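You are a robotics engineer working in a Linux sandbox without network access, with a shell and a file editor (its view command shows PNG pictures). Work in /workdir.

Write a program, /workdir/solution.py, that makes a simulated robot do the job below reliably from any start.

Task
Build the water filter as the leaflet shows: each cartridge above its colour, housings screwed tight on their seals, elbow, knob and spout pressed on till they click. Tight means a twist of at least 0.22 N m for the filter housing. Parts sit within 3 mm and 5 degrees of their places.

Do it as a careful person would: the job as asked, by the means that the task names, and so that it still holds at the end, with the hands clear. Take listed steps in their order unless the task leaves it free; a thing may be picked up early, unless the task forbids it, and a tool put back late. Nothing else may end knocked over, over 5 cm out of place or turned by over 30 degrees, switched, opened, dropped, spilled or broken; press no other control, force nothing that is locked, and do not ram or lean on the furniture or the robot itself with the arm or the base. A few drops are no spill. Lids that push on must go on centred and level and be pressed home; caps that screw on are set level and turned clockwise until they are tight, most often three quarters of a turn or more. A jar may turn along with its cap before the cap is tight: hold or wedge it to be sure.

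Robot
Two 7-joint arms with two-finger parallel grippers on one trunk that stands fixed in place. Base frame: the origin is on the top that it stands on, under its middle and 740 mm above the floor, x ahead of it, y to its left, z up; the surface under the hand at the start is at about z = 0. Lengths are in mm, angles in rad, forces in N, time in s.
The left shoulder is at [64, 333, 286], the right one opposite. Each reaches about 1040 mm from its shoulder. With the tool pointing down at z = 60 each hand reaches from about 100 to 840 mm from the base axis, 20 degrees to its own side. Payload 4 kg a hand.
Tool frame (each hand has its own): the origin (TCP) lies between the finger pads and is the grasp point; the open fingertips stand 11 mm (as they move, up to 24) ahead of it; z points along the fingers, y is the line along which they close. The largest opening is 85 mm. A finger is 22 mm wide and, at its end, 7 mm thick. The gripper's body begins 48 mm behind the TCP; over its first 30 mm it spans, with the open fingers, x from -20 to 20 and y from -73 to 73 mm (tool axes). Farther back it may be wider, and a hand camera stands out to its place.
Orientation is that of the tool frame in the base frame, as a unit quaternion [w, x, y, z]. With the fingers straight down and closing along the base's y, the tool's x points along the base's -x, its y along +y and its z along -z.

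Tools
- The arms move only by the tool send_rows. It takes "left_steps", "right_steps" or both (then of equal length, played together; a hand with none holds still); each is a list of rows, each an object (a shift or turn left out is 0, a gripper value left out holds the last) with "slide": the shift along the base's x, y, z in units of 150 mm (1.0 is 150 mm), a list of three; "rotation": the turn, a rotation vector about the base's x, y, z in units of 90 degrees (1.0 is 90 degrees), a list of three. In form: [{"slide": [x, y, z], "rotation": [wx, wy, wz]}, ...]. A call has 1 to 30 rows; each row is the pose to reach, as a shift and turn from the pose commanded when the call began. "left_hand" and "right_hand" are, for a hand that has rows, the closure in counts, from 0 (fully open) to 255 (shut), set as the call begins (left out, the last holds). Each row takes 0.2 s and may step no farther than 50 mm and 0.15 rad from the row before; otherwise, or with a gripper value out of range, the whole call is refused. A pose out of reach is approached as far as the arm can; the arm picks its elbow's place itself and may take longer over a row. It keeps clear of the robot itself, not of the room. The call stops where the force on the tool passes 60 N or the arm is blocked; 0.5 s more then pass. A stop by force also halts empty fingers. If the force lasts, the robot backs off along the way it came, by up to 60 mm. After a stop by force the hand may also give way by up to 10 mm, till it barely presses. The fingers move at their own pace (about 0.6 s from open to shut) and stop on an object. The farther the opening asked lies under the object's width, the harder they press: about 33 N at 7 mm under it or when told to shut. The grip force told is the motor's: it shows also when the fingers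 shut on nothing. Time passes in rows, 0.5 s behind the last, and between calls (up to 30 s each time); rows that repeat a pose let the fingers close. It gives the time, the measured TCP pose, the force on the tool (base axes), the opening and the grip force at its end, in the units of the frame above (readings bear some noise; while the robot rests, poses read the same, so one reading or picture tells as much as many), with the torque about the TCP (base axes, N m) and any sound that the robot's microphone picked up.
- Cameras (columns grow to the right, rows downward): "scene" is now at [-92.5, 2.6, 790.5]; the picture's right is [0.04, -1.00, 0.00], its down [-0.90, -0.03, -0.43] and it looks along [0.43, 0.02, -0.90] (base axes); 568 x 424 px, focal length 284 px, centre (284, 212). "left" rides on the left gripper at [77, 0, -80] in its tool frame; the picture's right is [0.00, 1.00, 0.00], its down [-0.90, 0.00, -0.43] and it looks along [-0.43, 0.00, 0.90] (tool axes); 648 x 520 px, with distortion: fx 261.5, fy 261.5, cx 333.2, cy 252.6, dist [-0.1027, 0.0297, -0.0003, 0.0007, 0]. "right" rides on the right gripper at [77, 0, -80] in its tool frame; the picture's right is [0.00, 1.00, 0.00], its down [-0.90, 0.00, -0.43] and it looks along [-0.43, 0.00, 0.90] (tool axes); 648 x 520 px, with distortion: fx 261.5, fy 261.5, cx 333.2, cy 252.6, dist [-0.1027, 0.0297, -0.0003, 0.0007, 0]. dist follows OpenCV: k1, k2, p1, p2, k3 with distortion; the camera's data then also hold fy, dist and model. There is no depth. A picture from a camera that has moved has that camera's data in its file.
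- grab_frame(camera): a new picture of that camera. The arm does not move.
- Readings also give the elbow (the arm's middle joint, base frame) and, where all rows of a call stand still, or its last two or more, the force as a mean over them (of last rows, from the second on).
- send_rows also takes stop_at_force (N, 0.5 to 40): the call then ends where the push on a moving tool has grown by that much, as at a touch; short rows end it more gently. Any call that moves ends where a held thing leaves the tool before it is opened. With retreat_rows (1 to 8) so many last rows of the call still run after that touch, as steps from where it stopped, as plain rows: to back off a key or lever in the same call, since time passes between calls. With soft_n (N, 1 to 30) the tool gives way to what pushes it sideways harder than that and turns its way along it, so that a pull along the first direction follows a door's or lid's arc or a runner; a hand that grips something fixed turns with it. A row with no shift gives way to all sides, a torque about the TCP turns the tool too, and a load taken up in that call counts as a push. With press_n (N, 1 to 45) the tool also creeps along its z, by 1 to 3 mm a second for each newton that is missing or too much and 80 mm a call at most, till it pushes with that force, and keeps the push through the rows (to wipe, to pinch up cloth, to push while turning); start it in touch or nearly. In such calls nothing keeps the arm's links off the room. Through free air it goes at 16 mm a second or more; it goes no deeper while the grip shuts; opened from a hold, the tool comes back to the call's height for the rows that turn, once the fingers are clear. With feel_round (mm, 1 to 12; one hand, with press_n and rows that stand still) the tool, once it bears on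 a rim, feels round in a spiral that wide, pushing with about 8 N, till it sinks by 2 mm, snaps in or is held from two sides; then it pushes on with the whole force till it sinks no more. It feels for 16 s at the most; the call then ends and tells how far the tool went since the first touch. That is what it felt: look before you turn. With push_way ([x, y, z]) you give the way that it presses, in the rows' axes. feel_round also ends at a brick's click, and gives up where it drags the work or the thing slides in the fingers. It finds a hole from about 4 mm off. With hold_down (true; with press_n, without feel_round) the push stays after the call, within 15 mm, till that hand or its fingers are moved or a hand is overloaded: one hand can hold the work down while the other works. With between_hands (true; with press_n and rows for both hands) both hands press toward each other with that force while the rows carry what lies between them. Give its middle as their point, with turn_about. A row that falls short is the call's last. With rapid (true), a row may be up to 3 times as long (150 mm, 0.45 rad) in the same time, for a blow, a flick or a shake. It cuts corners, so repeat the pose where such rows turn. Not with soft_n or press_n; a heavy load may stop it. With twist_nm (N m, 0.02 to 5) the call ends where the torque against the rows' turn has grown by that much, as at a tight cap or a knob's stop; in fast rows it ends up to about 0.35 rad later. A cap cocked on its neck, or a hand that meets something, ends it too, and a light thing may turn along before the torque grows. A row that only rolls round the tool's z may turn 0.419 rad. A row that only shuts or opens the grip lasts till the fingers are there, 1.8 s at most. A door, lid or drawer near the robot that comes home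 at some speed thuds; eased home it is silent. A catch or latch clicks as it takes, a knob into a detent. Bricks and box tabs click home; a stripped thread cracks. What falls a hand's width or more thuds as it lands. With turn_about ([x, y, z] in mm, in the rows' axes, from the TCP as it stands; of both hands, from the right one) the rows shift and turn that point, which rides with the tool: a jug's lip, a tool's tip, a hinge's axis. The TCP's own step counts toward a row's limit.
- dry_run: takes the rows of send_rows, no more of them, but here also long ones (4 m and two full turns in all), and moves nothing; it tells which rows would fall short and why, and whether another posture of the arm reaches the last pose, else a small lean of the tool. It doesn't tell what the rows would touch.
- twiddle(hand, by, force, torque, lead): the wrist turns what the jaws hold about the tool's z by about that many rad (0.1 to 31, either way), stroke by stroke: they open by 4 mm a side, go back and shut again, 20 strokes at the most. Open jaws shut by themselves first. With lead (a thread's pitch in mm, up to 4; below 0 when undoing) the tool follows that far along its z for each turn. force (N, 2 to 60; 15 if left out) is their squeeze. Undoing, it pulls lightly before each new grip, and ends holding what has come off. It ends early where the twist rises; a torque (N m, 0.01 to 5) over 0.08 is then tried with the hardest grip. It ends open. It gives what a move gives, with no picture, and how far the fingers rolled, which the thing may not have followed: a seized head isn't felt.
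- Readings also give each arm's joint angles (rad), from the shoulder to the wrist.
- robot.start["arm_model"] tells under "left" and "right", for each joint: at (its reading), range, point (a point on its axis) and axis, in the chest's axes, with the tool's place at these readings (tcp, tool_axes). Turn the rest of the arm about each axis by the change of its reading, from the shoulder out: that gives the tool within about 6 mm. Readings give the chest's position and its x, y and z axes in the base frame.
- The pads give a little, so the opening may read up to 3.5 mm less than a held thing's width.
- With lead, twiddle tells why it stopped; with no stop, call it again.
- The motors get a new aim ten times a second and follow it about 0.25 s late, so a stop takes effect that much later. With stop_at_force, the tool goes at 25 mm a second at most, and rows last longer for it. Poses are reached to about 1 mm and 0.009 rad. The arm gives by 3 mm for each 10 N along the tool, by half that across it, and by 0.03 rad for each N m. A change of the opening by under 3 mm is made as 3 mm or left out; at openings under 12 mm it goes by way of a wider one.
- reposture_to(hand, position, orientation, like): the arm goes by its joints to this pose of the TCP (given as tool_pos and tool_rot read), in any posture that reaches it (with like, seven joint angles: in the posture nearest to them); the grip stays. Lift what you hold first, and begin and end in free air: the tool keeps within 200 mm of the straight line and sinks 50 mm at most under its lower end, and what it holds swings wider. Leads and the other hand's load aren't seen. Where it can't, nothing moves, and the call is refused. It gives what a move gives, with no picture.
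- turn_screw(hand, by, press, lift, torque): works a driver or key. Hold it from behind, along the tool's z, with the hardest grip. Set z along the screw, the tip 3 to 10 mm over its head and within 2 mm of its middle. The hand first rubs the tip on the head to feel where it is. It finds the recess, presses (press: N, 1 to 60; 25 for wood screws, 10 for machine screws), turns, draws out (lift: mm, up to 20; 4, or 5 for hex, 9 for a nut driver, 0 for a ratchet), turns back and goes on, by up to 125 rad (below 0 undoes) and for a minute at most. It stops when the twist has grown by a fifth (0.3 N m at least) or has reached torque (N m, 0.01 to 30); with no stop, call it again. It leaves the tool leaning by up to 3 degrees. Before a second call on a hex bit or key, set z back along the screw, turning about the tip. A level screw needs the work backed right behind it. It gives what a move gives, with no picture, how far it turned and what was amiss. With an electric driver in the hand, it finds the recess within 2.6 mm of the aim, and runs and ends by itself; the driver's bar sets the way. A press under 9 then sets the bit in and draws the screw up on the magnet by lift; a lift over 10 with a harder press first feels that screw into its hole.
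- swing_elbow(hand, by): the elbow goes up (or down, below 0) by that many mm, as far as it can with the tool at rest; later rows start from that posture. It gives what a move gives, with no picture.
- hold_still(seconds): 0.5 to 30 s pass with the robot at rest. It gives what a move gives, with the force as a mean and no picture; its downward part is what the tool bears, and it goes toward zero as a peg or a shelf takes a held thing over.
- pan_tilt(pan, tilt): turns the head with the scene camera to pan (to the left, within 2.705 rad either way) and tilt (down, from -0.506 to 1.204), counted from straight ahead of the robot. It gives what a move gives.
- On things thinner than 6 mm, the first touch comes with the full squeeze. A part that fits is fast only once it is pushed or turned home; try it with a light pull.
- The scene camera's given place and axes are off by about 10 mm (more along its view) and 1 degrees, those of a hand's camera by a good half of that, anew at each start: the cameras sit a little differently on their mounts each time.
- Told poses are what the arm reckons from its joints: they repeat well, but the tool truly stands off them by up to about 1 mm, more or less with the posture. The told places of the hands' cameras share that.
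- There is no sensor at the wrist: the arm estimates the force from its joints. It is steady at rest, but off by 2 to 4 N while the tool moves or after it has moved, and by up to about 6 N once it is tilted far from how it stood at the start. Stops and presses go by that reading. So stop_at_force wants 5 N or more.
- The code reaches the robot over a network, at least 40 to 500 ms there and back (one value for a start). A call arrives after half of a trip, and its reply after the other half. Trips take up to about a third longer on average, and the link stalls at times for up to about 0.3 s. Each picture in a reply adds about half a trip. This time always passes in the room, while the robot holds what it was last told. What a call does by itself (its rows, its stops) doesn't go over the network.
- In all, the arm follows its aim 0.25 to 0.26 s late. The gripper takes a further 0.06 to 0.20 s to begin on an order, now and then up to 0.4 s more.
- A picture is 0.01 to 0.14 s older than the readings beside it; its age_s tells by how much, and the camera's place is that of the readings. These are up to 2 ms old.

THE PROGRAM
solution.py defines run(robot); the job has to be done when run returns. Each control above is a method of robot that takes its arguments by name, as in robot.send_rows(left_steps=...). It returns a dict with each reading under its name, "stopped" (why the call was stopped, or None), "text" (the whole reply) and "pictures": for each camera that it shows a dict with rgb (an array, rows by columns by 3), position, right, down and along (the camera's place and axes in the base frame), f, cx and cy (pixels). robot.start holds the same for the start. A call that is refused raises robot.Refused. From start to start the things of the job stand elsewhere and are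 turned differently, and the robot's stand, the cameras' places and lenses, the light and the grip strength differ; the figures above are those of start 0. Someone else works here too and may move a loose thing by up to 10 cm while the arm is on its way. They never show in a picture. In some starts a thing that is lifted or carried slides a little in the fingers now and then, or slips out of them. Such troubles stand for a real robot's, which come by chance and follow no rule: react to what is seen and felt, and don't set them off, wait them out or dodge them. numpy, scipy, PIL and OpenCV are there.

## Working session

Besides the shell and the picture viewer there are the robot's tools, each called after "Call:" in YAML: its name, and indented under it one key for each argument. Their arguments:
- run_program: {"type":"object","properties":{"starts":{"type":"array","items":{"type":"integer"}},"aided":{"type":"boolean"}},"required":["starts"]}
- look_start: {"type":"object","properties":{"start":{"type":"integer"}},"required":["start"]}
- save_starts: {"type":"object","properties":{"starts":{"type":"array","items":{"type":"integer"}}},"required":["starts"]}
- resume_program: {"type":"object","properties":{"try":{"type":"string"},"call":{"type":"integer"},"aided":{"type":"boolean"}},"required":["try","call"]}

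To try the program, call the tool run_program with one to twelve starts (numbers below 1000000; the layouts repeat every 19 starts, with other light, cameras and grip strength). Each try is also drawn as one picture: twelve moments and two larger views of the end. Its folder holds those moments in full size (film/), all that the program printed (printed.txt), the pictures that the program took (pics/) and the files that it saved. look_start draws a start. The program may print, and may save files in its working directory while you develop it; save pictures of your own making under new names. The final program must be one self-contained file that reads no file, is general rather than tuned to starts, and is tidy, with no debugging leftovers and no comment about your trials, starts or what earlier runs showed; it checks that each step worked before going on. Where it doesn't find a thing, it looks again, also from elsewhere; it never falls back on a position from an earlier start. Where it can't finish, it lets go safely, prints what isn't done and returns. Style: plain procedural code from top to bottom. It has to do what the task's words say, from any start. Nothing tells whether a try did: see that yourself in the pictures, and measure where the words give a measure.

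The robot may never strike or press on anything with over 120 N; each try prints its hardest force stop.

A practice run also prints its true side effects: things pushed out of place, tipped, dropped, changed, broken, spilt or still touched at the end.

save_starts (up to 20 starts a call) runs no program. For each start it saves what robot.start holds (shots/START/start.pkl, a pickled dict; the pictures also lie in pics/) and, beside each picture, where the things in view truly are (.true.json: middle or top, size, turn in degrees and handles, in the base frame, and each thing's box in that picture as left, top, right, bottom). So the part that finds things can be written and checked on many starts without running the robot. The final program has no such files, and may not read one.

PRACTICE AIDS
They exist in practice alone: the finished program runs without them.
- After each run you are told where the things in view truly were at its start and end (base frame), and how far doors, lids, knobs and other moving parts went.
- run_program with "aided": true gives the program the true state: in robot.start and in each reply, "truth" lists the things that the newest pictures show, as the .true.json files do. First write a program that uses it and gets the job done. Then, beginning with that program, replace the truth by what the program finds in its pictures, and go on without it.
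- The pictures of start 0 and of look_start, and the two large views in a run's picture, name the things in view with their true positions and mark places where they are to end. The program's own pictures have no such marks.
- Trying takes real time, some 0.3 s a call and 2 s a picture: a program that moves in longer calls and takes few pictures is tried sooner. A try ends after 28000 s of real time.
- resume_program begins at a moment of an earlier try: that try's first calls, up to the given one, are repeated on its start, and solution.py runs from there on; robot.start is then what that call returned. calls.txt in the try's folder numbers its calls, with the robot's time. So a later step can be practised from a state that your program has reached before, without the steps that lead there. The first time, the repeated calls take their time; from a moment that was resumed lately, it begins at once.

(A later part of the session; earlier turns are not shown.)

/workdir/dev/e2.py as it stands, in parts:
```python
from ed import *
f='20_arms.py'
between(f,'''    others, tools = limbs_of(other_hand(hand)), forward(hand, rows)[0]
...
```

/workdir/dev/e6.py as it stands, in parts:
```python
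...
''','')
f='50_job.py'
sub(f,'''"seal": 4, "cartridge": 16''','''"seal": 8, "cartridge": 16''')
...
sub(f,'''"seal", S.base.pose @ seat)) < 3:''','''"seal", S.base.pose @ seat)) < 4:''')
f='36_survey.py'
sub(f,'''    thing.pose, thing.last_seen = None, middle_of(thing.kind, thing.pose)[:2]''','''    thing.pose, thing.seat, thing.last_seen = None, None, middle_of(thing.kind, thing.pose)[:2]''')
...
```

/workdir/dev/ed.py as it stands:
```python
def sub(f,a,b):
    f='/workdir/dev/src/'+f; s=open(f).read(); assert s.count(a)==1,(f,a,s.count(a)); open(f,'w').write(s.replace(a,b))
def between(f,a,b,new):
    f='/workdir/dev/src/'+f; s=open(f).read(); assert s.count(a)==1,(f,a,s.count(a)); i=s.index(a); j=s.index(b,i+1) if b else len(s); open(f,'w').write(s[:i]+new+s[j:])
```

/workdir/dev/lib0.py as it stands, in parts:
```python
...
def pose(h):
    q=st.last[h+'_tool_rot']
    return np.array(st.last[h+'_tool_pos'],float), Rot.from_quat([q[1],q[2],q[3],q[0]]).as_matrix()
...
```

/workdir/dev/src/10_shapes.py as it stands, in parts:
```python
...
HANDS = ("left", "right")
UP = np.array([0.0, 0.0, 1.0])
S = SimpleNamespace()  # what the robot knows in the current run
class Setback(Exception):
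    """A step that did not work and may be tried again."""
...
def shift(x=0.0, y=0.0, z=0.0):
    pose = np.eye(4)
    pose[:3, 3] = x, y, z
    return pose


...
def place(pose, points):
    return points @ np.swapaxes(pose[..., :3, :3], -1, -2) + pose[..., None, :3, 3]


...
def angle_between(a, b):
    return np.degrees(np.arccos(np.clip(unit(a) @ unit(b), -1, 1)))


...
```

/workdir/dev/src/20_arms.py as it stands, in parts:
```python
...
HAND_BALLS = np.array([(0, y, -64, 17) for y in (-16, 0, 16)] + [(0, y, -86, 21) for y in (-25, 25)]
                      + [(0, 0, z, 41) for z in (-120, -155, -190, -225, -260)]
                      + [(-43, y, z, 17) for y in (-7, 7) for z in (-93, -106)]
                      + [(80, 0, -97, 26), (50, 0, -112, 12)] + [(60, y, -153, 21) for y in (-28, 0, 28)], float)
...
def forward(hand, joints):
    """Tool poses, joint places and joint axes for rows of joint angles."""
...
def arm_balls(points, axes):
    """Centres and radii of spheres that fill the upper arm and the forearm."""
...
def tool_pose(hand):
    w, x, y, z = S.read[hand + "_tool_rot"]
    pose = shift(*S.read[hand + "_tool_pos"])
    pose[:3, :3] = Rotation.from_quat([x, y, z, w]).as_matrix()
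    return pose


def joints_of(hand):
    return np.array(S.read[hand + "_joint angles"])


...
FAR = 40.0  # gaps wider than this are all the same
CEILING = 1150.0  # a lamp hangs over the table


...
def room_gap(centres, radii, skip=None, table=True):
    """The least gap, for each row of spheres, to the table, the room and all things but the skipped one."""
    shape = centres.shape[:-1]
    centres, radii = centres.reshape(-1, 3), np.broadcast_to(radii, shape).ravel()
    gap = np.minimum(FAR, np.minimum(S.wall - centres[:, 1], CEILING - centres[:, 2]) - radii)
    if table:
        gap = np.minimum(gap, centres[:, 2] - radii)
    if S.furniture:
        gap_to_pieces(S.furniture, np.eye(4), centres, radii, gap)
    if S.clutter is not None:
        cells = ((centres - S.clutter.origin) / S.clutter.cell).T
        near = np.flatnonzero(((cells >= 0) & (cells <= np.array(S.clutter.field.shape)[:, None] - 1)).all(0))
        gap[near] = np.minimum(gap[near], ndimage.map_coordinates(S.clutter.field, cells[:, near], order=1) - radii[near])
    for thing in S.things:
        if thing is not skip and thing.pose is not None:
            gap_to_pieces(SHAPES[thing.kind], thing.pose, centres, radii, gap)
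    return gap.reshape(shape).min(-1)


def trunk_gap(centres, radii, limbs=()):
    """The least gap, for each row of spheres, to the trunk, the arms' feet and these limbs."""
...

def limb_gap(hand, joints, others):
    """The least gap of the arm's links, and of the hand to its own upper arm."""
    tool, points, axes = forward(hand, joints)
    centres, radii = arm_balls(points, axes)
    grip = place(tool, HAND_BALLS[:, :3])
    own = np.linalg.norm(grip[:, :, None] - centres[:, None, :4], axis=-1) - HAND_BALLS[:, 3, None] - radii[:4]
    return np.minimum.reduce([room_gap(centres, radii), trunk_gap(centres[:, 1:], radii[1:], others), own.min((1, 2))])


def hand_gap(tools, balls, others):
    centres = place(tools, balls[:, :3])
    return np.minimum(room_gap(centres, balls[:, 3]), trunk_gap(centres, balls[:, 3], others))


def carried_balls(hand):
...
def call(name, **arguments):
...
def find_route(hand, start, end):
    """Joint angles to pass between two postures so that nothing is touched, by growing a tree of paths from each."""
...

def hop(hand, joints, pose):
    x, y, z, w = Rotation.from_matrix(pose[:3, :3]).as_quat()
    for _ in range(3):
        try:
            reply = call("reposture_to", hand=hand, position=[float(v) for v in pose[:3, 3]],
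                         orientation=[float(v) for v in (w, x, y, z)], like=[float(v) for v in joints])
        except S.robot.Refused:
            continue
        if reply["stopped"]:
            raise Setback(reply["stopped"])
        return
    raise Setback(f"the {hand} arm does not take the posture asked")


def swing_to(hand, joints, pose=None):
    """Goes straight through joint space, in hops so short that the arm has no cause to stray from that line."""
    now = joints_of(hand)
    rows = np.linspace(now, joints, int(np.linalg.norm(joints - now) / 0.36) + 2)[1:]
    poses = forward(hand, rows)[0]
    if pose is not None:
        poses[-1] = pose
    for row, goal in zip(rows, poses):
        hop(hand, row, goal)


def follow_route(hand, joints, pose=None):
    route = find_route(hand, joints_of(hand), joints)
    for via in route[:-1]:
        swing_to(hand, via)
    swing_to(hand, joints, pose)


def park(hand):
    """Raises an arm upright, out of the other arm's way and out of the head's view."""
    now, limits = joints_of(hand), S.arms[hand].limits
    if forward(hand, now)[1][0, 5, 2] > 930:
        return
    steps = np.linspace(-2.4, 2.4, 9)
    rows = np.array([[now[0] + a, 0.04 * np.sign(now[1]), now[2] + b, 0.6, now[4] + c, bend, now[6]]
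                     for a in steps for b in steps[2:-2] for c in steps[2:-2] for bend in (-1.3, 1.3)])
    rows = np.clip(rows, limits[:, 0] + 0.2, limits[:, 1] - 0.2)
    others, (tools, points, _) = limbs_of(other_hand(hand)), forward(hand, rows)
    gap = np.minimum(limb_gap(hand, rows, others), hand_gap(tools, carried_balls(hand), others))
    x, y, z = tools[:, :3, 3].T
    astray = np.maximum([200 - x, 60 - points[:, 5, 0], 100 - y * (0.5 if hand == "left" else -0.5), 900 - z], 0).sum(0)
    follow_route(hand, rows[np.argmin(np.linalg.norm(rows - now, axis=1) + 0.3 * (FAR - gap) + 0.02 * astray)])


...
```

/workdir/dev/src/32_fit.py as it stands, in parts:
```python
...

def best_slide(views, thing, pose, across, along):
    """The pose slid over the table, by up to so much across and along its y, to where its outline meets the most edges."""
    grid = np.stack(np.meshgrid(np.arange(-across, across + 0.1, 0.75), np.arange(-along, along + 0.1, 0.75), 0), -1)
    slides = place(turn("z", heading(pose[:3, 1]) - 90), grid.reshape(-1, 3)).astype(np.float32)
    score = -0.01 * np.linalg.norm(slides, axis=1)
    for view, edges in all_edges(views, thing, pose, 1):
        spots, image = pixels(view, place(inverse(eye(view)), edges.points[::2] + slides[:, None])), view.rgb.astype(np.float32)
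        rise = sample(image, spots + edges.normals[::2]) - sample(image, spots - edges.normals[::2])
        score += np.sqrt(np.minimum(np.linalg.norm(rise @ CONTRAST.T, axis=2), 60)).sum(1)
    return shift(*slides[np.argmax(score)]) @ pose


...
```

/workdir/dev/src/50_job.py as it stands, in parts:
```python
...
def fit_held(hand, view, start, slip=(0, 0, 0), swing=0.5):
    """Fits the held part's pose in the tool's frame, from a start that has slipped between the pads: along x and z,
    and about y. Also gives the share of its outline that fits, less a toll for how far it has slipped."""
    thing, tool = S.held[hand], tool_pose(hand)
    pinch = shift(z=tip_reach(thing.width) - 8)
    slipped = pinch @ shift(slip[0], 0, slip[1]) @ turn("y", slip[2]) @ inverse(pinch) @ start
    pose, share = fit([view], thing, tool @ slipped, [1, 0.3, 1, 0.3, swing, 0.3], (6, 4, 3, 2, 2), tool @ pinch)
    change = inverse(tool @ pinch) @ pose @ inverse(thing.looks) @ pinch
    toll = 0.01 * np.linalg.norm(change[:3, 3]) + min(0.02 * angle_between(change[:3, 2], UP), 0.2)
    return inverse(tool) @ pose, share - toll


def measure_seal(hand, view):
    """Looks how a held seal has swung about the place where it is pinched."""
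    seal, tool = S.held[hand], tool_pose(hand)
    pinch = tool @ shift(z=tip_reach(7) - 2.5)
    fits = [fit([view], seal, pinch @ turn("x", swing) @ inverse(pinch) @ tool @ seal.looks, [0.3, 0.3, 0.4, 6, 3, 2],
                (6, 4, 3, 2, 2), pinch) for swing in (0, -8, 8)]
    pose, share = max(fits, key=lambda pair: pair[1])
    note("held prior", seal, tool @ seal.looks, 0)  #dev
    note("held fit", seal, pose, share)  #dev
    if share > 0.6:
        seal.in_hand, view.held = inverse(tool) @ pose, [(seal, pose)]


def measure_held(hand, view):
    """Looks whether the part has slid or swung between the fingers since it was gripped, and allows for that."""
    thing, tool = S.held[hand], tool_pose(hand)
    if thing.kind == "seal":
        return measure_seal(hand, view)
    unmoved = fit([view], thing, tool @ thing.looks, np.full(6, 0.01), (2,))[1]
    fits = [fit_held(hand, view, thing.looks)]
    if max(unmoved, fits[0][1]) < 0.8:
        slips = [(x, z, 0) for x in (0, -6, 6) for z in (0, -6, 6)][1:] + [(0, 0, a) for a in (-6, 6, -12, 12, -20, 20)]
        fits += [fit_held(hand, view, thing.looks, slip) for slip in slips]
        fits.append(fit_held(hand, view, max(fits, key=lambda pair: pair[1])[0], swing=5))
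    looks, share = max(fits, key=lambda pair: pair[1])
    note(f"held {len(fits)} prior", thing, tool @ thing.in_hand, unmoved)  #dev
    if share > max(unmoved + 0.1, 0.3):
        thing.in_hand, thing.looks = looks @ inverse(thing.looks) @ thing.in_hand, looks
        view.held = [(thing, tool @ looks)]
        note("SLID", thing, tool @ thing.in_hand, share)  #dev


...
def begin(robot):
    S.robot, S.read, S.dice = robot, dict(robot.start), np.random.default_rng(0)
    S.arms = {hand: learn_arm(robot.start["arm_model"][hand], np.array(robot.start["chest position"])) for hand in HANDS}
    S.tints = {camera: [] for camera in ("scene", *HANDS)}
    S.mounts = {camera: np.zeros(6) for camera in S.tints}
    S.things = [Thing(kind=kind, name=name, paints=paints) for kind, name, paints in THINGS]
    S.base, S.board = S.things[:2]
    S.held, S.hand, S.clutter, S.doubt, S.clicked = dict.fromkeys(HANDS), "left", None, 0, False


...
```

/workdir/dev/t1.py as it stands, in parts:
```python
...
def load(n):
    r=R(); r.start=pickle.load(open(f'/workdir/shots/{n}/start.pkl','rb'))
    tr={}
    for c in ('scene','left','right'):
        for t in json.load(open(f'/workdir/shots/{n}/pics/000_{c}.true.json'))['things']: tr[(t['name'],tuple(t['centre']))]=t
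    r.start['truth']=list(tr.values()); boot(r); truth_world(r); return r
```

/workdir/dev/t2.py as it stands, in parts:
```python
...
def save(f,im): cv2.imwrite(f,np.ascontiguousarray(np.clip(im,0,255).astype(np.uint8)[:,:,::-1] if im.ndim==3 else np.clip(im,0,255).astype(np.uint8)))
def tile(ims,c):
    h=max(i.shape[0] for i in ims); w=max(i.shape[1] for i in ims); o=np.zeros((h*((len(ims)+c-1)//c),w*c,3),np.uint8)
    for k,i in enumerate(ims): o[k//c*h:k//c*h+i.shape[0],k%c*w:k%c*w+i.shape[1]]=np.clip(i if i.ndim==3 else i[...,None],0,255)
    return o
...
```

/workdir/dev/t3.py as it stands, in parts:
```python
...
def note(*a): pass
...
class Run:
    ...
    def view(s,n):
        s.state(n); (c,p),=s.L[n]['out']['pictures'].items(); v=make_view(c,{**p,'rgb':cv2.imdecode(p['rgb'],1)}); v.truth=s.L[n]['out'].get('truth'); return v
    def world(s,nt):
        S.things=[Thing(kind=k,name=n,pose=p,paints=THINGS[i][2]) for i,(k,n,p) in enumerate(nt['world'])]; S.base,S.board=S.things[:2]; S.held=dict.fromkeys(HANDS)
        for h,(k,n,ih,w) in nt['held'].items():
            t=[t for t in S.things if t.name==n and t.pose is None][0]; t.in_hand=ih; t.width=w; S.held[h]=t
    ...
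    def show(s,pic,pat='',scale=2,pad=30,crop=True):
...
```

```bash
cd /workdir/dev; cat > /tmp/e.py <<'E'
from ed import *
between('20_arms.py','def hop(','def park(','''def hop(hand, joints, pose):
    """A step through joint space, so short that the arm has no cause to stray. Tells whether it took that posture."""
    x, y, z, w = Rotation.from_matrix(pose[:3, :3]).as_quat()
    try:
        reply = call("reposture_to", hand=hand, position=[float(v) for v in pose[:3, 3]],
                     orientation=[float(v) for v in (w, x, y, z)], like=[float(v) for v in joints])
    except S.robot.Refused:
        reply = None
    asked, taken = forward(hand, [joints, joints_of(hand)])[1][:, 3]
    if not reply or reply["stopped"] or np.linalg.norm(asked - taken) > 60:
        S.barred[hand].append(joints)
        note(f"BARRED {joints}")  #dev
        if reply and reply["stopped"]:
            raise Setback(reply["stopped"])
        return False
    return True


def follow_route(hand, joints, pose=None):
    for _ in range(4):
        route = [joints_of(hand), *find_route(hand, joints_of(hand), joints)]
        rows = np.vstack([np.linspace(a, b, int(np.linalg.norm(b - a) / 0.36) + 2)[1:] for a, b in zip(route, route[1:])])
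        poses = forward(hand, rows)[0]
        if pose is not None:
            poses[-1] = pose
        if all(hop(hand, row, goal) for row, goal in zip(rows, poses)):
            return
    raise Setback(f"the {hand} arm does not take the posture asked")


''')
between('20_arms.py','def limb_gap','def hand_gap','''def limb_gap(hand, joints, others):
    """The least gap of the arm's links, and of the hand to its own upper arm. It is also made small near singular
    postures and near those that the arm would not take."""
    tool, points, axes = forward(hand, joints)
    centres, radii = arm_balls(points, axes)
    grip = place(tool, HAND_BALLS[:, :3])
    own = np.linalg.norm(grip[:, :, None] - centres[:, None, :4], axis=-1) - HAND_BALLS[:, 3, None] - radii[:4]
    jac = np.concatenate([np.cross(axes, tool[:, None, :3, 3] - points) / 400, axes], 2)
    return np.minimum.reduce([room_gap(centres, radii), trunk_gap(centres[:, 1:], radii[1:], others), own.min((1, 2)),
                              1200 * np.linalg.svd(jac, compute_uv=False)[:, -1],
                              *[100 * np.linalg.norm(joints - barred, axis=1) - 10 for barred in S.barred[hand]]])


''')
sub('20_arms.py','''CEILING = 1150.0  # a lamp hangs over the table
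''','''BACK, RIGHT, CEILING = -200.0, -700.0, 1150.0  # the arms keep within these bounds
''')
sub('20_arms.py','''    gap = np.minimum(FAR, np.minimum(S.wall - centres[:, 1], CEILING - centres[:, 2]) - radii)
''','''    x, y, z = centres.T
    gap = np.minimum(FAR, np.minimum.reduce([x - BACK, y - RIGHT, S.wall - y, CEILING - z]) - radii)
''')
sub('20_arms.py','gap = np.minimum(gap, centres[:, 2] - radii)','gap = np.minimum(gap, z - radii)')
sub('50_job.py','''    S.held, S.hand, S.clutter, S.doubt, S.clicked = dict.fromkeys(HANDS), "left", None, 0, False
''','''    S.held, S.barred = dict.fromkeys(HANDS), {hand: [] for hand in HANDS}
    S.hand, S.clutter, S.doubt, S.clicked = "left", None, 0, False
''')
E
PYTHONPATH=. python /tmp/e.py; awk '$1>=305 && $1<=326' ../runs/050_start64/dbg.txt | cut -c1-170;  awk '$1>=690 && $1<=713' ../runs/050_start64/dbg.txt | cut -c1-170
cat > /tmp/v1.py <<'E'
exec(open('/workdir/dev/t3.py').read())
R_=Run('050_start64')
P=sorted({n['pic'] for n in R_.notes if n['text'].startswith(('held','looks')) and (305<n['n']<333 or 690<n['n']<717)}); print(P)
save('/tmp/a.png',tile([R_.show(p,'held|SLID|looks',1.5,crop=False)[280:680,300:700] for p in P],5))
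E
python /tmp/v1.py
```

```text
 310 p310  587.2 confirm black cartridge 0.69 at 74.9,-200.6,40.0 tilt 0.0 yaw 1.4 | err -0.1,-0.6,0.0 true tilt 0 yaw -174.0
 312 p312  590.7 confirm black cartridge 0.58 at 76.1,-200.0,40.0 tilt 0.0 yaw 4.9 | err 1.1,-0.0,0.0 true tilt 0 yaw -174.0
 314 p312  595.4   send_rows left {'left_hand': 255} p [78.6, -197.7, 77.4] F [-0.4, 0.2, -0.7] w 32.8   
 315 p315  595.4 confirm black cartridge 0.48 at 75.7,-199.6,40.0 tilt 0.1 yaw 5.0 | err 0.7,0.4,0.0 true tilt 0 yaw -175.0
 315 p315  595.4 looks black cartridge 0.00 at 75.3,-199.9,40.0 tilt 1.0 yaw 5.0 | err 0.3,0.1,-0.0 true tilt 0 yaw -175.0
 317 p317  598.5 held 16 prior black cartridge 0.20 at 75.5,-199.5,89.9 tilt 0.1 yaw 5.0 | err -0.5,0.5,24.9 true tilt 4 yaw -174.0
 323 p323  608.7 held 16 prior black cartridge 0.17 at 364.2,61.2,114.1 tilt 0.1 yaw 60.0 | err -0.8,0.2,25.1 true tilt 4 yaw -119.0
 323 p323  608.7 SLID black cartridge 0.43 at 364.4,52.0,111.2 tilt 0.9 yaw 60.0 | err -0.6,-9.0,22.2 true tilt 4 yaw -119.0
 323 p323  608.7 confirm filter base 0.88 at 364.5,60.9,25.0 tilt 0.0 yaw 0.2 | err 0.5,-0.1,0.0 true tilt 0 yaw -90.0
 326 p326  614.0 held 16 prior black cartridge 0.45 at 365.6,59.7,111.6 tilt 0.6 yaw 59.9 | err -0.4,-8.3,21.6 true tilt 3 yaw -119.0
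 326 p326  614.0 SLID black cartridge 0.61 at 365.1,59.4,112.1 tilt 1.3 yaw 59.9 | err -0.9,-8.6,22.1 true tilt 3 yaw -119.0
 326 p326  614.0 confirm filter base 0.89 at 364.5,60.7,25.0 tilt 0.0 yaw 0.2 | err 0.5,-0.3,0.0 true tilt 0 yaw -90.0
 691 p691 1530.4 confirm elbow 0.51 at 248.4,190.9,9.3 tilt 88.8 yaw 7.4 | err 0.4,-1.1,0.3 true tilt 71 yaw 52.0
 693 p691 1535.0   send_rows left {'left_hand': 255} p [251.6, 171.7, 26.8] F [0.3, -0.9, -0.9] w 35.9   
 694 p694 1535.0 confirm elbow 0.44 at 249.2,191.5,9.8 tilt 88.9 yaw 10.9 | err 1.2,-1.5,0.8 true tilt 71 yaw 53.0
 694 p694 1535.0 looks elbow 0.00 at 248.8,192.3,10.7 tilt 89.1 yaw 7.2 | err 0.8,-0.7,1.7 true tilt 71 yaw 53.0
 696 p696 1538.3 held 16 prior elbow 0.41 at 248.3,191.1,59.5 tilt 88.9 yaw 7.3 | err 1.3,-1.9,1.5 true tilt 71 yaw 53.0
 696 p696 1538.3 SLID elbow 0.58 at 248.1,190.1,59.0 tilt 88.8 yaw 7.4 | err 1.1,-2.9,1.0 true tilt 71 yaw 53.0
 713 p713 1574.5 held 16 prior elbow 0.58 at 256.5,155.4,67.3 tilt 0.3 yaw 174.6 | err -1.5,0.4,3.3 true tilt 18 yaw -115.0
 713 p713 1574.5 confirm seal board 0.53 at 247.1,0.8,12.0 tilt 0.0 yaw -6.7 | err 1.1,0.8,-0.0 true tilt 0 yaw -98.0
[315, 317, 323, 326, 332, 694, 696, 713, 716]
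```

View /tmp/a.png

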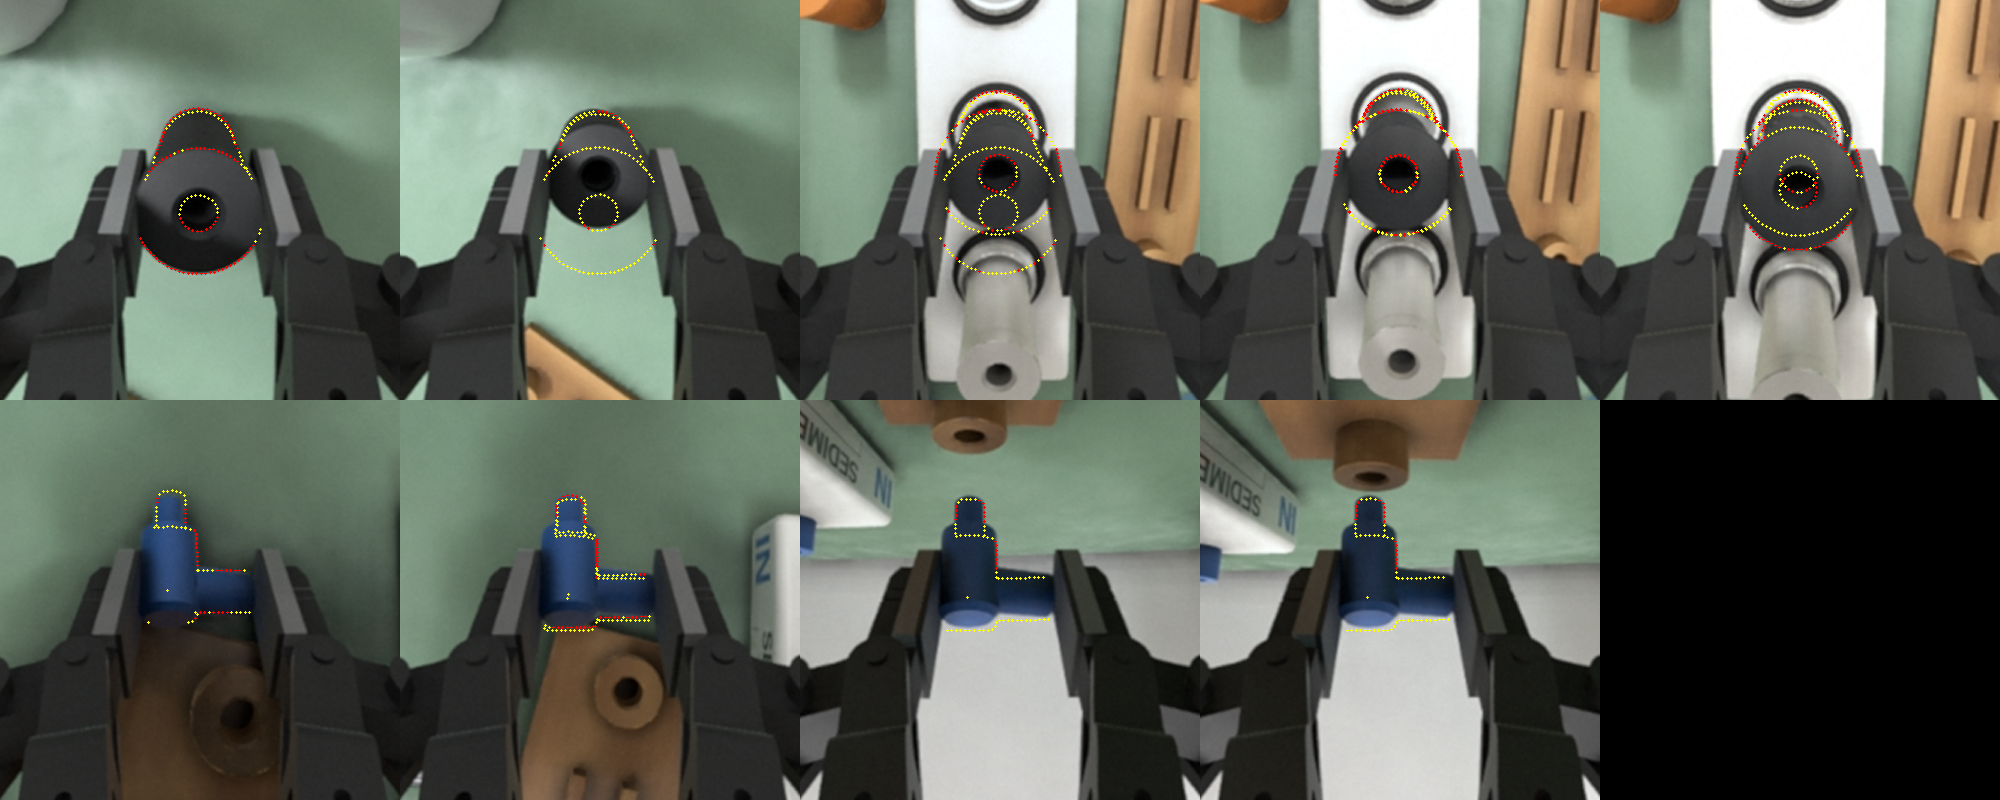

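```bash
cd /workdir/dev; cat > /tmp/v1.py <<'E'
import pickle,glob,numpy as np,collections
D=collections.defaultdict(list)
for d in sorted(glob.glob('/workdir/runs/050_start*')+glob.glob('/workdir/runs/048_start*')):
    N=pickle.load(open(d+'/notes.pkl','rb'))['notes']
    for f in [n for n in N if n['text']=='found' and n['pose'] is not None and n['kind'] not in('base','board')]:
        g=[n for n in N if 'guess' in n['text'] and n['n']<=f['n'] and np.allclose(n['pose'],f['pose'])]
        if g: D[f['name']].append((round(float(g[-1]['share']),2),d.split('start')[1]))
for k,v in D.items(): v.sort(); print(k,v[:5],v[len(v)//2][0])
E
python /tmp/v1.py; cat > /tmp/e.py <<'E'
from ed import *
sub('50_job.py','toll = 0.01 * np.linalg.norm(change[:3, 3]) + min(0.02 * angle_between(change[:3, 2], UP), 0.2)','toll = min(0.01 * np.linalg.norm(change[:3, 3]), 0.08) + min(0.02 * angle_between(change[:3, 2], UP), 0.14)')
between('50_job.py','    fits = [fit_held(hand, view, thing.looks)]','    note(f"held {len','''    fits = [fit_held(hand, view, thing.looks)]
    for reach, enough in ((6, 0.8), (24, 0.5)):
        if max(unmoved, best_of(fits)[1]) < enough:
            slides = range(-reach, reach + 1, 6)
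            fits += [fit_held(hand, view, thing.looks, (x, z, 0)) for x, z in product(slides, slides) if 0 < np.hypot(x, z) < reach + 4]
            fits += [fit_held(hand, view, start, (0, 0, angle), 2)
                     for start in (thing.looks, best_of(fits)[0]) for angle in (0, -7, 7, -14, 14, -22, 22)]
    looks, share = best_of(fits)
''')
sub('50_job.py','if share > max(unmoved + 0.1, 0.3):','if share > max(unmoved + 0.08, 0.3):')
sub('32_fit.py','def best_slide(','''def best_of(fits):
    """Of pairs of a pose and its share, the one that fits best."""
    return max(fits, key=lambda pair: pair[1])


def best_slide(''')
import re
for f in ('36_survey.py','50_job.py'):
    p='/workdir/dev/src/'+f; s=open(p).read(); open(p,'w').write(s.replace('max(fits, key=lambda pair: pair[1])','best_of(fits)'))
E
PYTHONPATH=. python /tmp/e.py; cat > c17.py <<'E'
# replay of held-part measurements with the present code
exec(open('/workdir/dev/t3.py').read())
TN={'housing':'filter housing','seal':'housing seal','white cartridge':'sediment cartridge','black cartridge':'carbon cartridge','orange cartridge':'mineral cartridge','knob':'valve knob','elbow':'inlet elbow','spout':'swivel spout'}
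MID={'elbow':(8.75,0,21),'spout':(22.5,0,65),'housing':(0,0,46),'cartridge':(0,0,40),'knob':(0,0,11.5)}
def err(kind,t,pose):
    m=(pose@shift(*MID[kind]))[:3,3]-t['centre']; return np.array([np.hypot(m[0],m[1]),abs(m[2]),abs(angle_between(pose[:3,2],UP)-t['tilt'])])
E=[]
for name in sys.argv[1:]:
  R_=Run(name); cur=None
  for i,nt in enumerate(R_.notes):
    if nt['kind']=='seal': continue
    if nt['text']=='looks' or nt['text'].startswith('held'):
        R_.world(nt); v=R_.view(nt['pic']); hand=v.camera; th=S.held[hand]; tool=tool_pose(hand)
        tr=[t for t in v.truth or [] if t['name']==TN[nt['name']]]
        if nt['text']=='looks':
            th.looks=th.in_hand; cur=(th.in_hand,fit_held(hand,v,th.in_hand)[0])
        elif cur:
            th.in_hand,th.looks=cur; measure_held(hand,v); cur=th.in_hand,th.looks
            if tr:
                t=min(tr,key=lambda t:np.linalg.norm(t['centre']-tool[:3,3])); nx=R_.notes[i+1]; old=nx['pose'] if nx['text']=='SLID' else nt['pose']
                a,b=err(th.kind,t,old),err(th.kind,t,tool@th.in_hand)
                if a[0]<40:
                    E.append(np.r_[a,b])
                    if (np.maximum(a,b)>[4,5,5]).any(): print(name,nt['n'],th.name,'old',a.round(1),'new',b.round(1),flush=True)
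E=np.array(E); print(len(E),np.percentile(E,[50,90,99],axis=0).round(1))
E
(python c17.py 050_start{64,12,14,15,58} > /tmp/o1.txt 2>&1 &  python c17.py 050_start{61,62,63,74} > /tmp/o2.txt 2>&1; wait); cat /tmp/o1.txt /tmp/o2.txt
```

```text
housing [(0.81, '2'), (0.81, '9'), (0.83, '58'), (0.83, '61'), (0.83, '64')] 0.92
orange cartridge [(0.75, '14'), (0.75, '64'), (0.76, '14'), (0.77, '0'), (0.77, '61')] 0.8
black cartridge [(0.7, '63'), (0.72, '0'), (0.72, '14'), (0.74, '14'), (0.74, '2')] 0.78
white cartridge [(0.7, '14'), (0.7, '63'), (0.71, '14'), (0.71, '58'), (0.73, '11')] 0.77
knob [(0.83, '0'), (0.89, '14'), (0.9, '14'), (0.93, '9'), (0.94, '2')] 0.97
elbow [(0.77, '64'), (0.83, '0'), (0.87, '63'), (0.88, '74'), (0.89, '3')] 0.94
seal [(0.87, '0'), (0.87, '2'), (0.89, '2'), (0.93, '2'), (0.94, '0')] 0.97
spout [(0.56, '58'), (0.57, '62'), (0.57, '63'), (0.58, '16'), (0.58, '74')] 0.66
050_start64 317 black cartridge old [ 0.6 24.9  3.9] new [5.9 1.9 9.2]
050_start64 323 black cartridge old [ 9.  22.2  3.1] new [6.2 2.1 9.1]
050_start64 326 black cartridge old [ 8.7 22.1  1.7] new [6.4 1.1 8.8]
050_start64 332 black cartridge old [4.2 3.  5.8] new [5.  1.3 7.4]
050_start64 334 black cartridge old [3.5 3.3 5.4] new [5.7 1.6 7.7]
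050_start64 338 black cartridge old [0.2 2.6 0. ] new [5.  1.4 7.2]
050_start64 341 black cartridge old [0.4 2.7 0.7] new [5.4 1.  6.4]
050_start64 392 orange cartridge old [0.9 0.6 6. ] new [1.9 2.5 2.2]
050_start64 696 elbow old [ 3.1  1.  17.8] new [ 3.   0.2 16.8]
050_start64 713 elbow old [ 1.6  3.3 17.7] new [ 1.8  3.2 16.9]
050_start64 716 elbow old [ 0.6  2.5 17.8] new [ 0.2  2.5 17. ]
050_start64 722 elbow old [ 1.   3.  18.4] new [ 0.9  3.  17.5]
050_start64 724 elbow old [ 1.1  3.3 18.4] new [ 0.8  3.3 17.5]
050_start64 738 elbow old [ 3.2  0.9 18. ] new [ 3.1  0.2 17. ]
050_start64 741 elbow old [ 3.   0.6 18.1] new [ 2.9  0.2 17.1]
050_start12 302 black cartridge old [  1.6   0.2 177.3] new [  0.4   1.2 177.6]
050_start12 305 black cartridge old [  1.9   0.9 177.7] new [  0.6   0.5 177.6]
050_start12 333 orange cartridge old [3.4 2.3 6.8] new [0.2 1.4 2. ]
050_start12 436 housing old [ 2.1 19.7 13.1] new [ 1.8  6.8 13.1]
050_start12 447 housing old [19.8  1.4 12.9] new [1.1 1.1 3.1]
050_start12 450 housing old [ 6.7  1.5 12.7] new [1.1 0.7 0.3]
050_start12 775 elbow old [3.8 0.3 1. ] new [4.3 0.6 0. ]
050_start14 213 white cartridge old [2.8 2.3 5.8] new [2.  0.1 0.2]
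050_start15 806 spout old [1.2 1.6 0.2] new [5.4 7.6 0.8]
050_start58 900 spout old [4.  0.8 1.4] new [4.  0.8 1.4]
050_start58 911 spout old [5.8 0.3 1.9] new [5.8 0.3 1.9]
050_start58 914 spout old [5.9 0.2 2. ] new [5.9 0.2 2. ]
225 [[ 1.   0.6  0.3  1.1  0.6  0.3]
 [ 2.9  1.7  2.5  2.9  1.6  2.5]
 [ 8.2 21.5 18.4  5.9  4.2 17.5]]
050_start61 873 housing old [ 1.6 25.5  0.5] new [3.1 9.1 1.3]
050_start61 875 housing old [ 2.  25.   0.3] new [2.8 8.6 0.4]
050_start61 877 housing old [ 1.  26.1  0.2] new [1.9 2.1 2.1]
050_start61 880 housing old [ 1.9 24.9  0.6] new [1.5 0.9 2. ]
050_start61 885 housing old [ 1.8 25.3  0.5] new [2.3 1.2 1.3]
050_start61 887 housing old [ 1.3 25.1  0.2] new [1.7 1.  1.1]
050_start61 889 housing old [ 2.7 20.3  1.6] new [2.3 0.7 1. ]
050_start61 892 housing old [ 3.6 19.6  0.4] new [1.2 0.  0.3]
050_start61 897 housing old [ 5.8 24.7  4.8] new [3.9 2.9 4.4]
050_start61 899 housing old [ 5.  24.8  5. ] new [3.3 3.  4.7]
050_start61 901 housing old [ 4.5 24.7  5.7] new [2.9 2.9 5. ]
050_start61 904 housing old [ 5.1 24.1  5.1] new [3.1 2.4 4.1]
050_start61 909 housing old [ 5.2 24.8  5.5] new [3.1 3.1 4.8]
050_start61 911 housing old [ 4.7 23.8  5.8] new [2.7 2.1 5.1]
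050_start61 916 housing old [ 4.5 24.4  4.9] new [3.  2.7 4.1]
050_start61 919 housing old [ 4.7 24.2  5.4] new [2.9 2.5 4.5]
050_start61 924 housing old [ 4.3 26.2  0.7] new [0.8 0.4 0.2]
050_start61 926 housing old [ 3.8 25.6  0.6] new [1.3 0.2 0.1]
050_start61 928 housing old [ 3.  26.4  0.9] new [1.5 0.5 0.4]
050_start61 931 housing old [ 3.1 26.6  0.8] new [1.5 0.7 0.2]
050_start61 936 housing old [ 4.  26.   0.5] new [1.4 0.2 0.1]
050_start61 938 housing old [ 3.6 26.1  0.2] new [1.5 0.3 0.1]
050_start61 943 housing old [ 3.7 25.5  0.7] new [1.2 0.4 0.4]
050_start61 946 housing old [ 3.7 25.   0.6] new [1.3 0.2 0. ]
050_start74 287 black cartridge old [ 0.5 20.5  0.8] new [2.4 3.2 0.8]
050_start74 290 black cartridge old [ 5.3 15.8  0.6] new [1.7 2.8 0.7]
193 [[ 0.9  0.7  0.4  1.   0.6  0.4]
 [ 2.8 24.2  1.9  2.3  2.   2.6]
 [ 5.2 26.2  5.5  3.3  3.7  4.8]]
```

```bash
cd /workdir/runs; grep -v 'confirm\| found \|held\|send_rows' 050_start61/dbg.txt | awk '$1>440' | grep -v 'guess' | cut -c1-160 | head -70
```

```text
 449 p449  857.9 looks seal 0.00 at 202.4,47.1,17.5 tilt 0.1 yaw -0.1 | err -0.6,1.1,-1.5 true tilt 0 yaw -91.0
 459 p457  873.5 VAR lean 0 near 53.8 tilt 8.4
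 466 p466  886.7 flat 0.45 seal 1.00 at 364.6,146.5,42.4 tilt 12.0 yaw 73.4 | err 0.6,1.5,-2.6 true tilt 15 yaw -62.0
 473 p473  902.5 flat 0.96 seal 0.96 at 363.4,146.1,36.4 tilt 0.0 yaw 30.3 | err 0.4,0.1,-0.6 true tilt 0 yaw -63.0
 474 p474  902.5 seated seal 0.00 at 363.3,145.7,36.5 tilt 0.0 yaw 30.3 | err 0.3,-0.3,-0.5 true tilt 0 yaw -63.0
 474 p474  902.5 move seal left (1, 0, 180, 0) open 18.0 last True cost 5.6
 483 p483  923.0 looks seal 0.00 at 206.1,132.1,18.0 tilt 0.3 yaw -2.4 | err 0.1,1.1,-2.0 true tilt 4 yaw -94.0
 493 p491  938.6 VAR lean 20 near 53.0 tilt 7.5
 500 p500  952.0 flat 0.86 seal 0.86 at 363.8,60.8,36.5 tilt 0.0 yaw 30.2 | err -1.2,0.8,-0.5 true tilt 0 yaw -63.0
 501 p501  952.0 seated seal 0.00 at 364.1,60.5,36.5 tilt 0.0 yaw 30.2 | err -0.9,0.5,-0.5 true tilt 0 yaw -63.0
 501 p501  952.0 move seal left (0, 0, 0, 0) open 18.0 last True cost 5.1
 513 p513  976.1 looks seal 0.00 at 198.1,-38.4,17.3 tilt 0.3 yaw 3.5 | err -0.9,1.6,-1.7 true tilt 3 yaw -92.0
 523 p521  991.1 VAR lean 0 near 54.3 tilt 9.1
 530 p530 1004.5 flat 0.98 seal 0.98 at 363.3,-23.5,36.4 tilt 0.0 yaw 30.4 | err -0.7,0.5,-0.6 true tilt 0 yaw -67.0
 531 p531 1004.5 seated seal 0.00 at 363.9,-24.6,36.5 tilt 0.0 yaw 30.5 | err -0.1,-0.6,-0.5 true tilt 0 yaw -67.0
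 531 p531 1004.5 move white cartridge left (0, 20, 180, 0) open 57.0 last True cost 1.6
 541 p541 1027.2 looks white cartridge 0.00 at 167.2,-256.5,41.2 tilt 0.6 yaw 2.2 | err -0.8,0.5,1.2 true tilt 0 yaw 29.0
 561 p561 1065.4 seated white cartridge 0.00 at 363.2,145.3,74.0 tilt 0.0 yaw 30.2 | err -0.8,0.3,0.0 true tilt 0 yaw 57.0
 561 p561 1065.4 move black cartridge left (0, 0, 0, 0) open 57.0 last True cost 1.0
 572 p572 1087.4 looks black cartridge 0.00 at 464.0,75.1,41.6 tilt 0.2 yaw -7.5 | err -1.0,0.1,1.6 true tilt 0 yaw -53.0
 588 p588 1119.9 seated black cartridge 0.00 at 363.2,60.7,74.0 tilt 0.0 yaw 0.4 | err -0.8,0.7,0.0 true tilt 0 yaw -45.0
 588 p588 1119.9 move orange cartridge left (0, 0, 0, 0) open 57.0 last True cost 0.9
 598 p598 1139.9 looks orange cartridge 0.00 at 316.9,-172.0,41.4 tilt 0.3 yaw 3.6 | err -1.1,0.0,1.4 true tilt 0 yaw 124.0
 614 p614 1172.3 seated orange cartridge 0.00 at 363.5,-24.7,74.0 tilt 0.0 yaw 30.3 | err -0.5,-0.7,0.0 true tilt 0 yaw 151.0
 614 p614 1172.3 move housing left (1, 45, 180, 0) open 73.0 last False cost 8.2
 626 p626 1202.1 looks housing 0.00 at 90.6,197.6,27.2 tilt 91.5 yaw 20.7 | err 1.6,-2.4,1.2 true tilt 92 yaw -40.0
 627 p626 1205.3 SETBACK the housing slipped out of the fingers
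 659 p659 1261.2 refound housing 1.00 at 88.3,200.3,27.9 tilt 91.8 yaw -169.3 | err 0.3,0.3,0.9 true tilt 92 yaw -142.0
 659 p659 1261.2 move housing right (1, 60, 0, 0) open 73.0 last False cost 9.4
 683 p683 1331.0 looks housing 0.00 at 412.9,299.0,26.9 tilt 92.0 yaw -2.6 | err -0.1,-1.0,0.9 true tilt 92 yaw -93.0
 697 p697 1356.0 SLID housing 0.75 at 389.7,308.1,151.7 tilt 3.3 yaw 120.0 | err -1.3,0.1,0.7 true tilt 6 yaw -150.0
 707 p707 1375.6 move housing left (0, 0, 0, 0) open 73.0 last True cost 1.2
 725 p725 1408.2 looks housing 0.00 at 387.6,307.6,47.4 tilt 0.2 yaw 124.2 | err -0.4,-0.4,1.4 true tilt 0 yaw -150.0
 741 p735 1498.5   twiddle left {'by': 16} p [363.4, 145.4, 124.5] F [0.8, 1.6, 1.1] w 74.8  the twist at the wrist rose to the torque asked for 12.392
 746 p746 1506.0 seated housing 0.00 at 363.7,146.0,85.0 tilt 0.0 yaw 90.3 | err -0.3,1.0,0.0 true tilt 0 yaw 167.0
 746 p746 1506.0 move housing left (1, 35, 0, 0) open 73.0 last False cost 8.6
 759 p759 1532.2 looks housing 0.00 at 88.4,199.7,28.9 tilt 88.8 yaw -146.6 | err 0.4,-0.3,1.9 true tilt 92 yaw -143.0
 780 p780 1573.3 SETBACK the housing is not where it was
 805 p805 1612.5 refound housing 0.00 at 385.2,306.0,46.0 tilt 0.0 yaw -5.1 | err -0.8,0.0,0.0 true tilt 0 yaw -76.0
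 805 p805 1612.5 move housing left (0, 0, 0, 0) open 73.0 last True cost 0.9
 816 p816 1658.3 looks housing 0.00 at 385.7,305.9,47.7 tilt 0.2 yaw -4.5 | err -0.3,-0.1,1.7 true tilt 0 yaw -76.0
 835 p829 1748.7   twiddle left {'by': 16} p [363.6, 60.3, 123.4] F [-0.1, 1.1, 1.6] w 64.4  the twist at the wrist rose to the torque asked for 12.409
 840 p840 1756.5 seated housing 0.00 at 363.8,60.5,85.0 tilt 0.0 yaw -29.8 | err -0.2,0.5,0.0 true tilt 0 yaw -113.0
 840 p840 1756.5 move housing left (1, 75, 180, 0) open 64.0 last False cost 11.4
 853 p853 1777.9 looks housing 0.00 at 460.6,173.8,28.3 tilt 91.2 yaw 6.2 | err -0.4,-1.2,2.3 true tilt 92 yaw -106.0
 865 p865 1799.5 SLID housing 0.70 at 415.1,-294.6,147.8 tilt 1.0 yaw 30.1 | err -0.9,0.4,-0.2 true tilt 2 yaw 121.0
 868 p868 1806.0 SLID housing 0.74 at 415.3,-295.9,85.2 tilt 2.0 yaw 29.8 | err -1.7,1.1,1.2 true tilt 1 yaw 120.0
 873 p873 1815.7 SLID housing 0.32 at 414.6,-299.9,58.5 tilt 1.5 yaw 30.0 | err -1.4,-0.9,-25.5 true tilt 2 yaw 121.0
 873 p873 1815.7 SETBACK the housing does not go down into its place
 885 p885 1840.1 SETBACK the housing does not go down into its place
 897 p897 1863.9 SETBACK the housing does not go down into its place
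 909 p909 1887.8 SETBACK the housing does not go down into its place
 924 p924 1918.6 SETBACK the housing does not go down into its place
 936 p936 1943.1 SETBACK the housing does not go down into its place
 943 p943 1958.0 SLID housing 0.37 at 415.6,-294.3,151.5 tilt 0.3 yaw 29.8 | err 1.6,-3.3,-25.5 true tilt 1 yaw 120.0
 952 p952 1973.6 move housing right (0, 0, 0, 0) open 73.0 last True cost 1.9
 979 p979 2020.8 looks housing 0.00 at 409.4,-293.1,48.2 tilt 0.3 yaw 35.2 | err 0.4,-1.1,2.2 true tilt 0 yaw 123.0
 980 p979 2024.0 SETBACK the housing slipped out of the fingers
1015 p1015 2082.5 refound housing 0.00 at 335.1,-280.0,26.3 tilt 91.7 yaw -100.0 | err 0.1,0.0,-0.7 true tilt 92 yaw 79.0
1015 p1015 2082.5 move housing left (1, 60, 0, 0) open 58.0 last False cost 19.1
1038 p1038 2151.8 looks housing 0.00 at 333.4,-281.0,27.3 tilt 91.2 yaw -102.0 | err -1.6,-0.0,0.3 true tilt 92 yaw 79.0
1051 p1051 2178.5 SLID housing 0.54 at 416.7,-298.5,55.6 tilt 6.2 yaw 0.4 | err -1.3,-1.5,1.6 true tilt 10 yaw -151.0
1058 p1058 2192.0 move housing right (0, 0, 0, 0) open 73.0 last True cost 2.6
1083 p1083 2237.7 looks housing 0.00 at 416.8,-297.9,48.2 tilt 0.4 yaw -21.9 | err -0.2,-0.9,2.2 true tilt 0 yaw -151.0
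1100 p1094 2338.9   twiddle right {'by': 16} p [365.3, -24.7, 124.9] F [0.7, -1.2, -0.1] w 75.7  the twist at the wrist rose to the torque asked for 12.654
1105 p1105 2346.6 seated housing 0.00 at 364.9,-25.2,85.0 tilt 0.0 yaw 60.2 | err -0.1,-0.2,0.0 true tilt 0 yaw -81.0
1105 p1105 2346.6 move knob right (0, 0, 0, 0) open 50.0 last True cost 1.1
1116 p1116 2364.8 looks knob 0.00 at 459.5,-122.2,11.5 tilt 0.5 yaw -0.2 | err -0.5,-0.2,-0.5 true tilt 0 yaw -25.0
1137 p1137 2403.8 seated knob 0.00 at 341.2,-83.5,49.5 tilt 0.0 yaw 60.1 | err 0.2,-0.5,-0.5 true tilt 0 yaw 33.0
1137 p1137 2403.8 move elbow right (2, 30, 0, 270) open 58.5 last False cost 10.7
```

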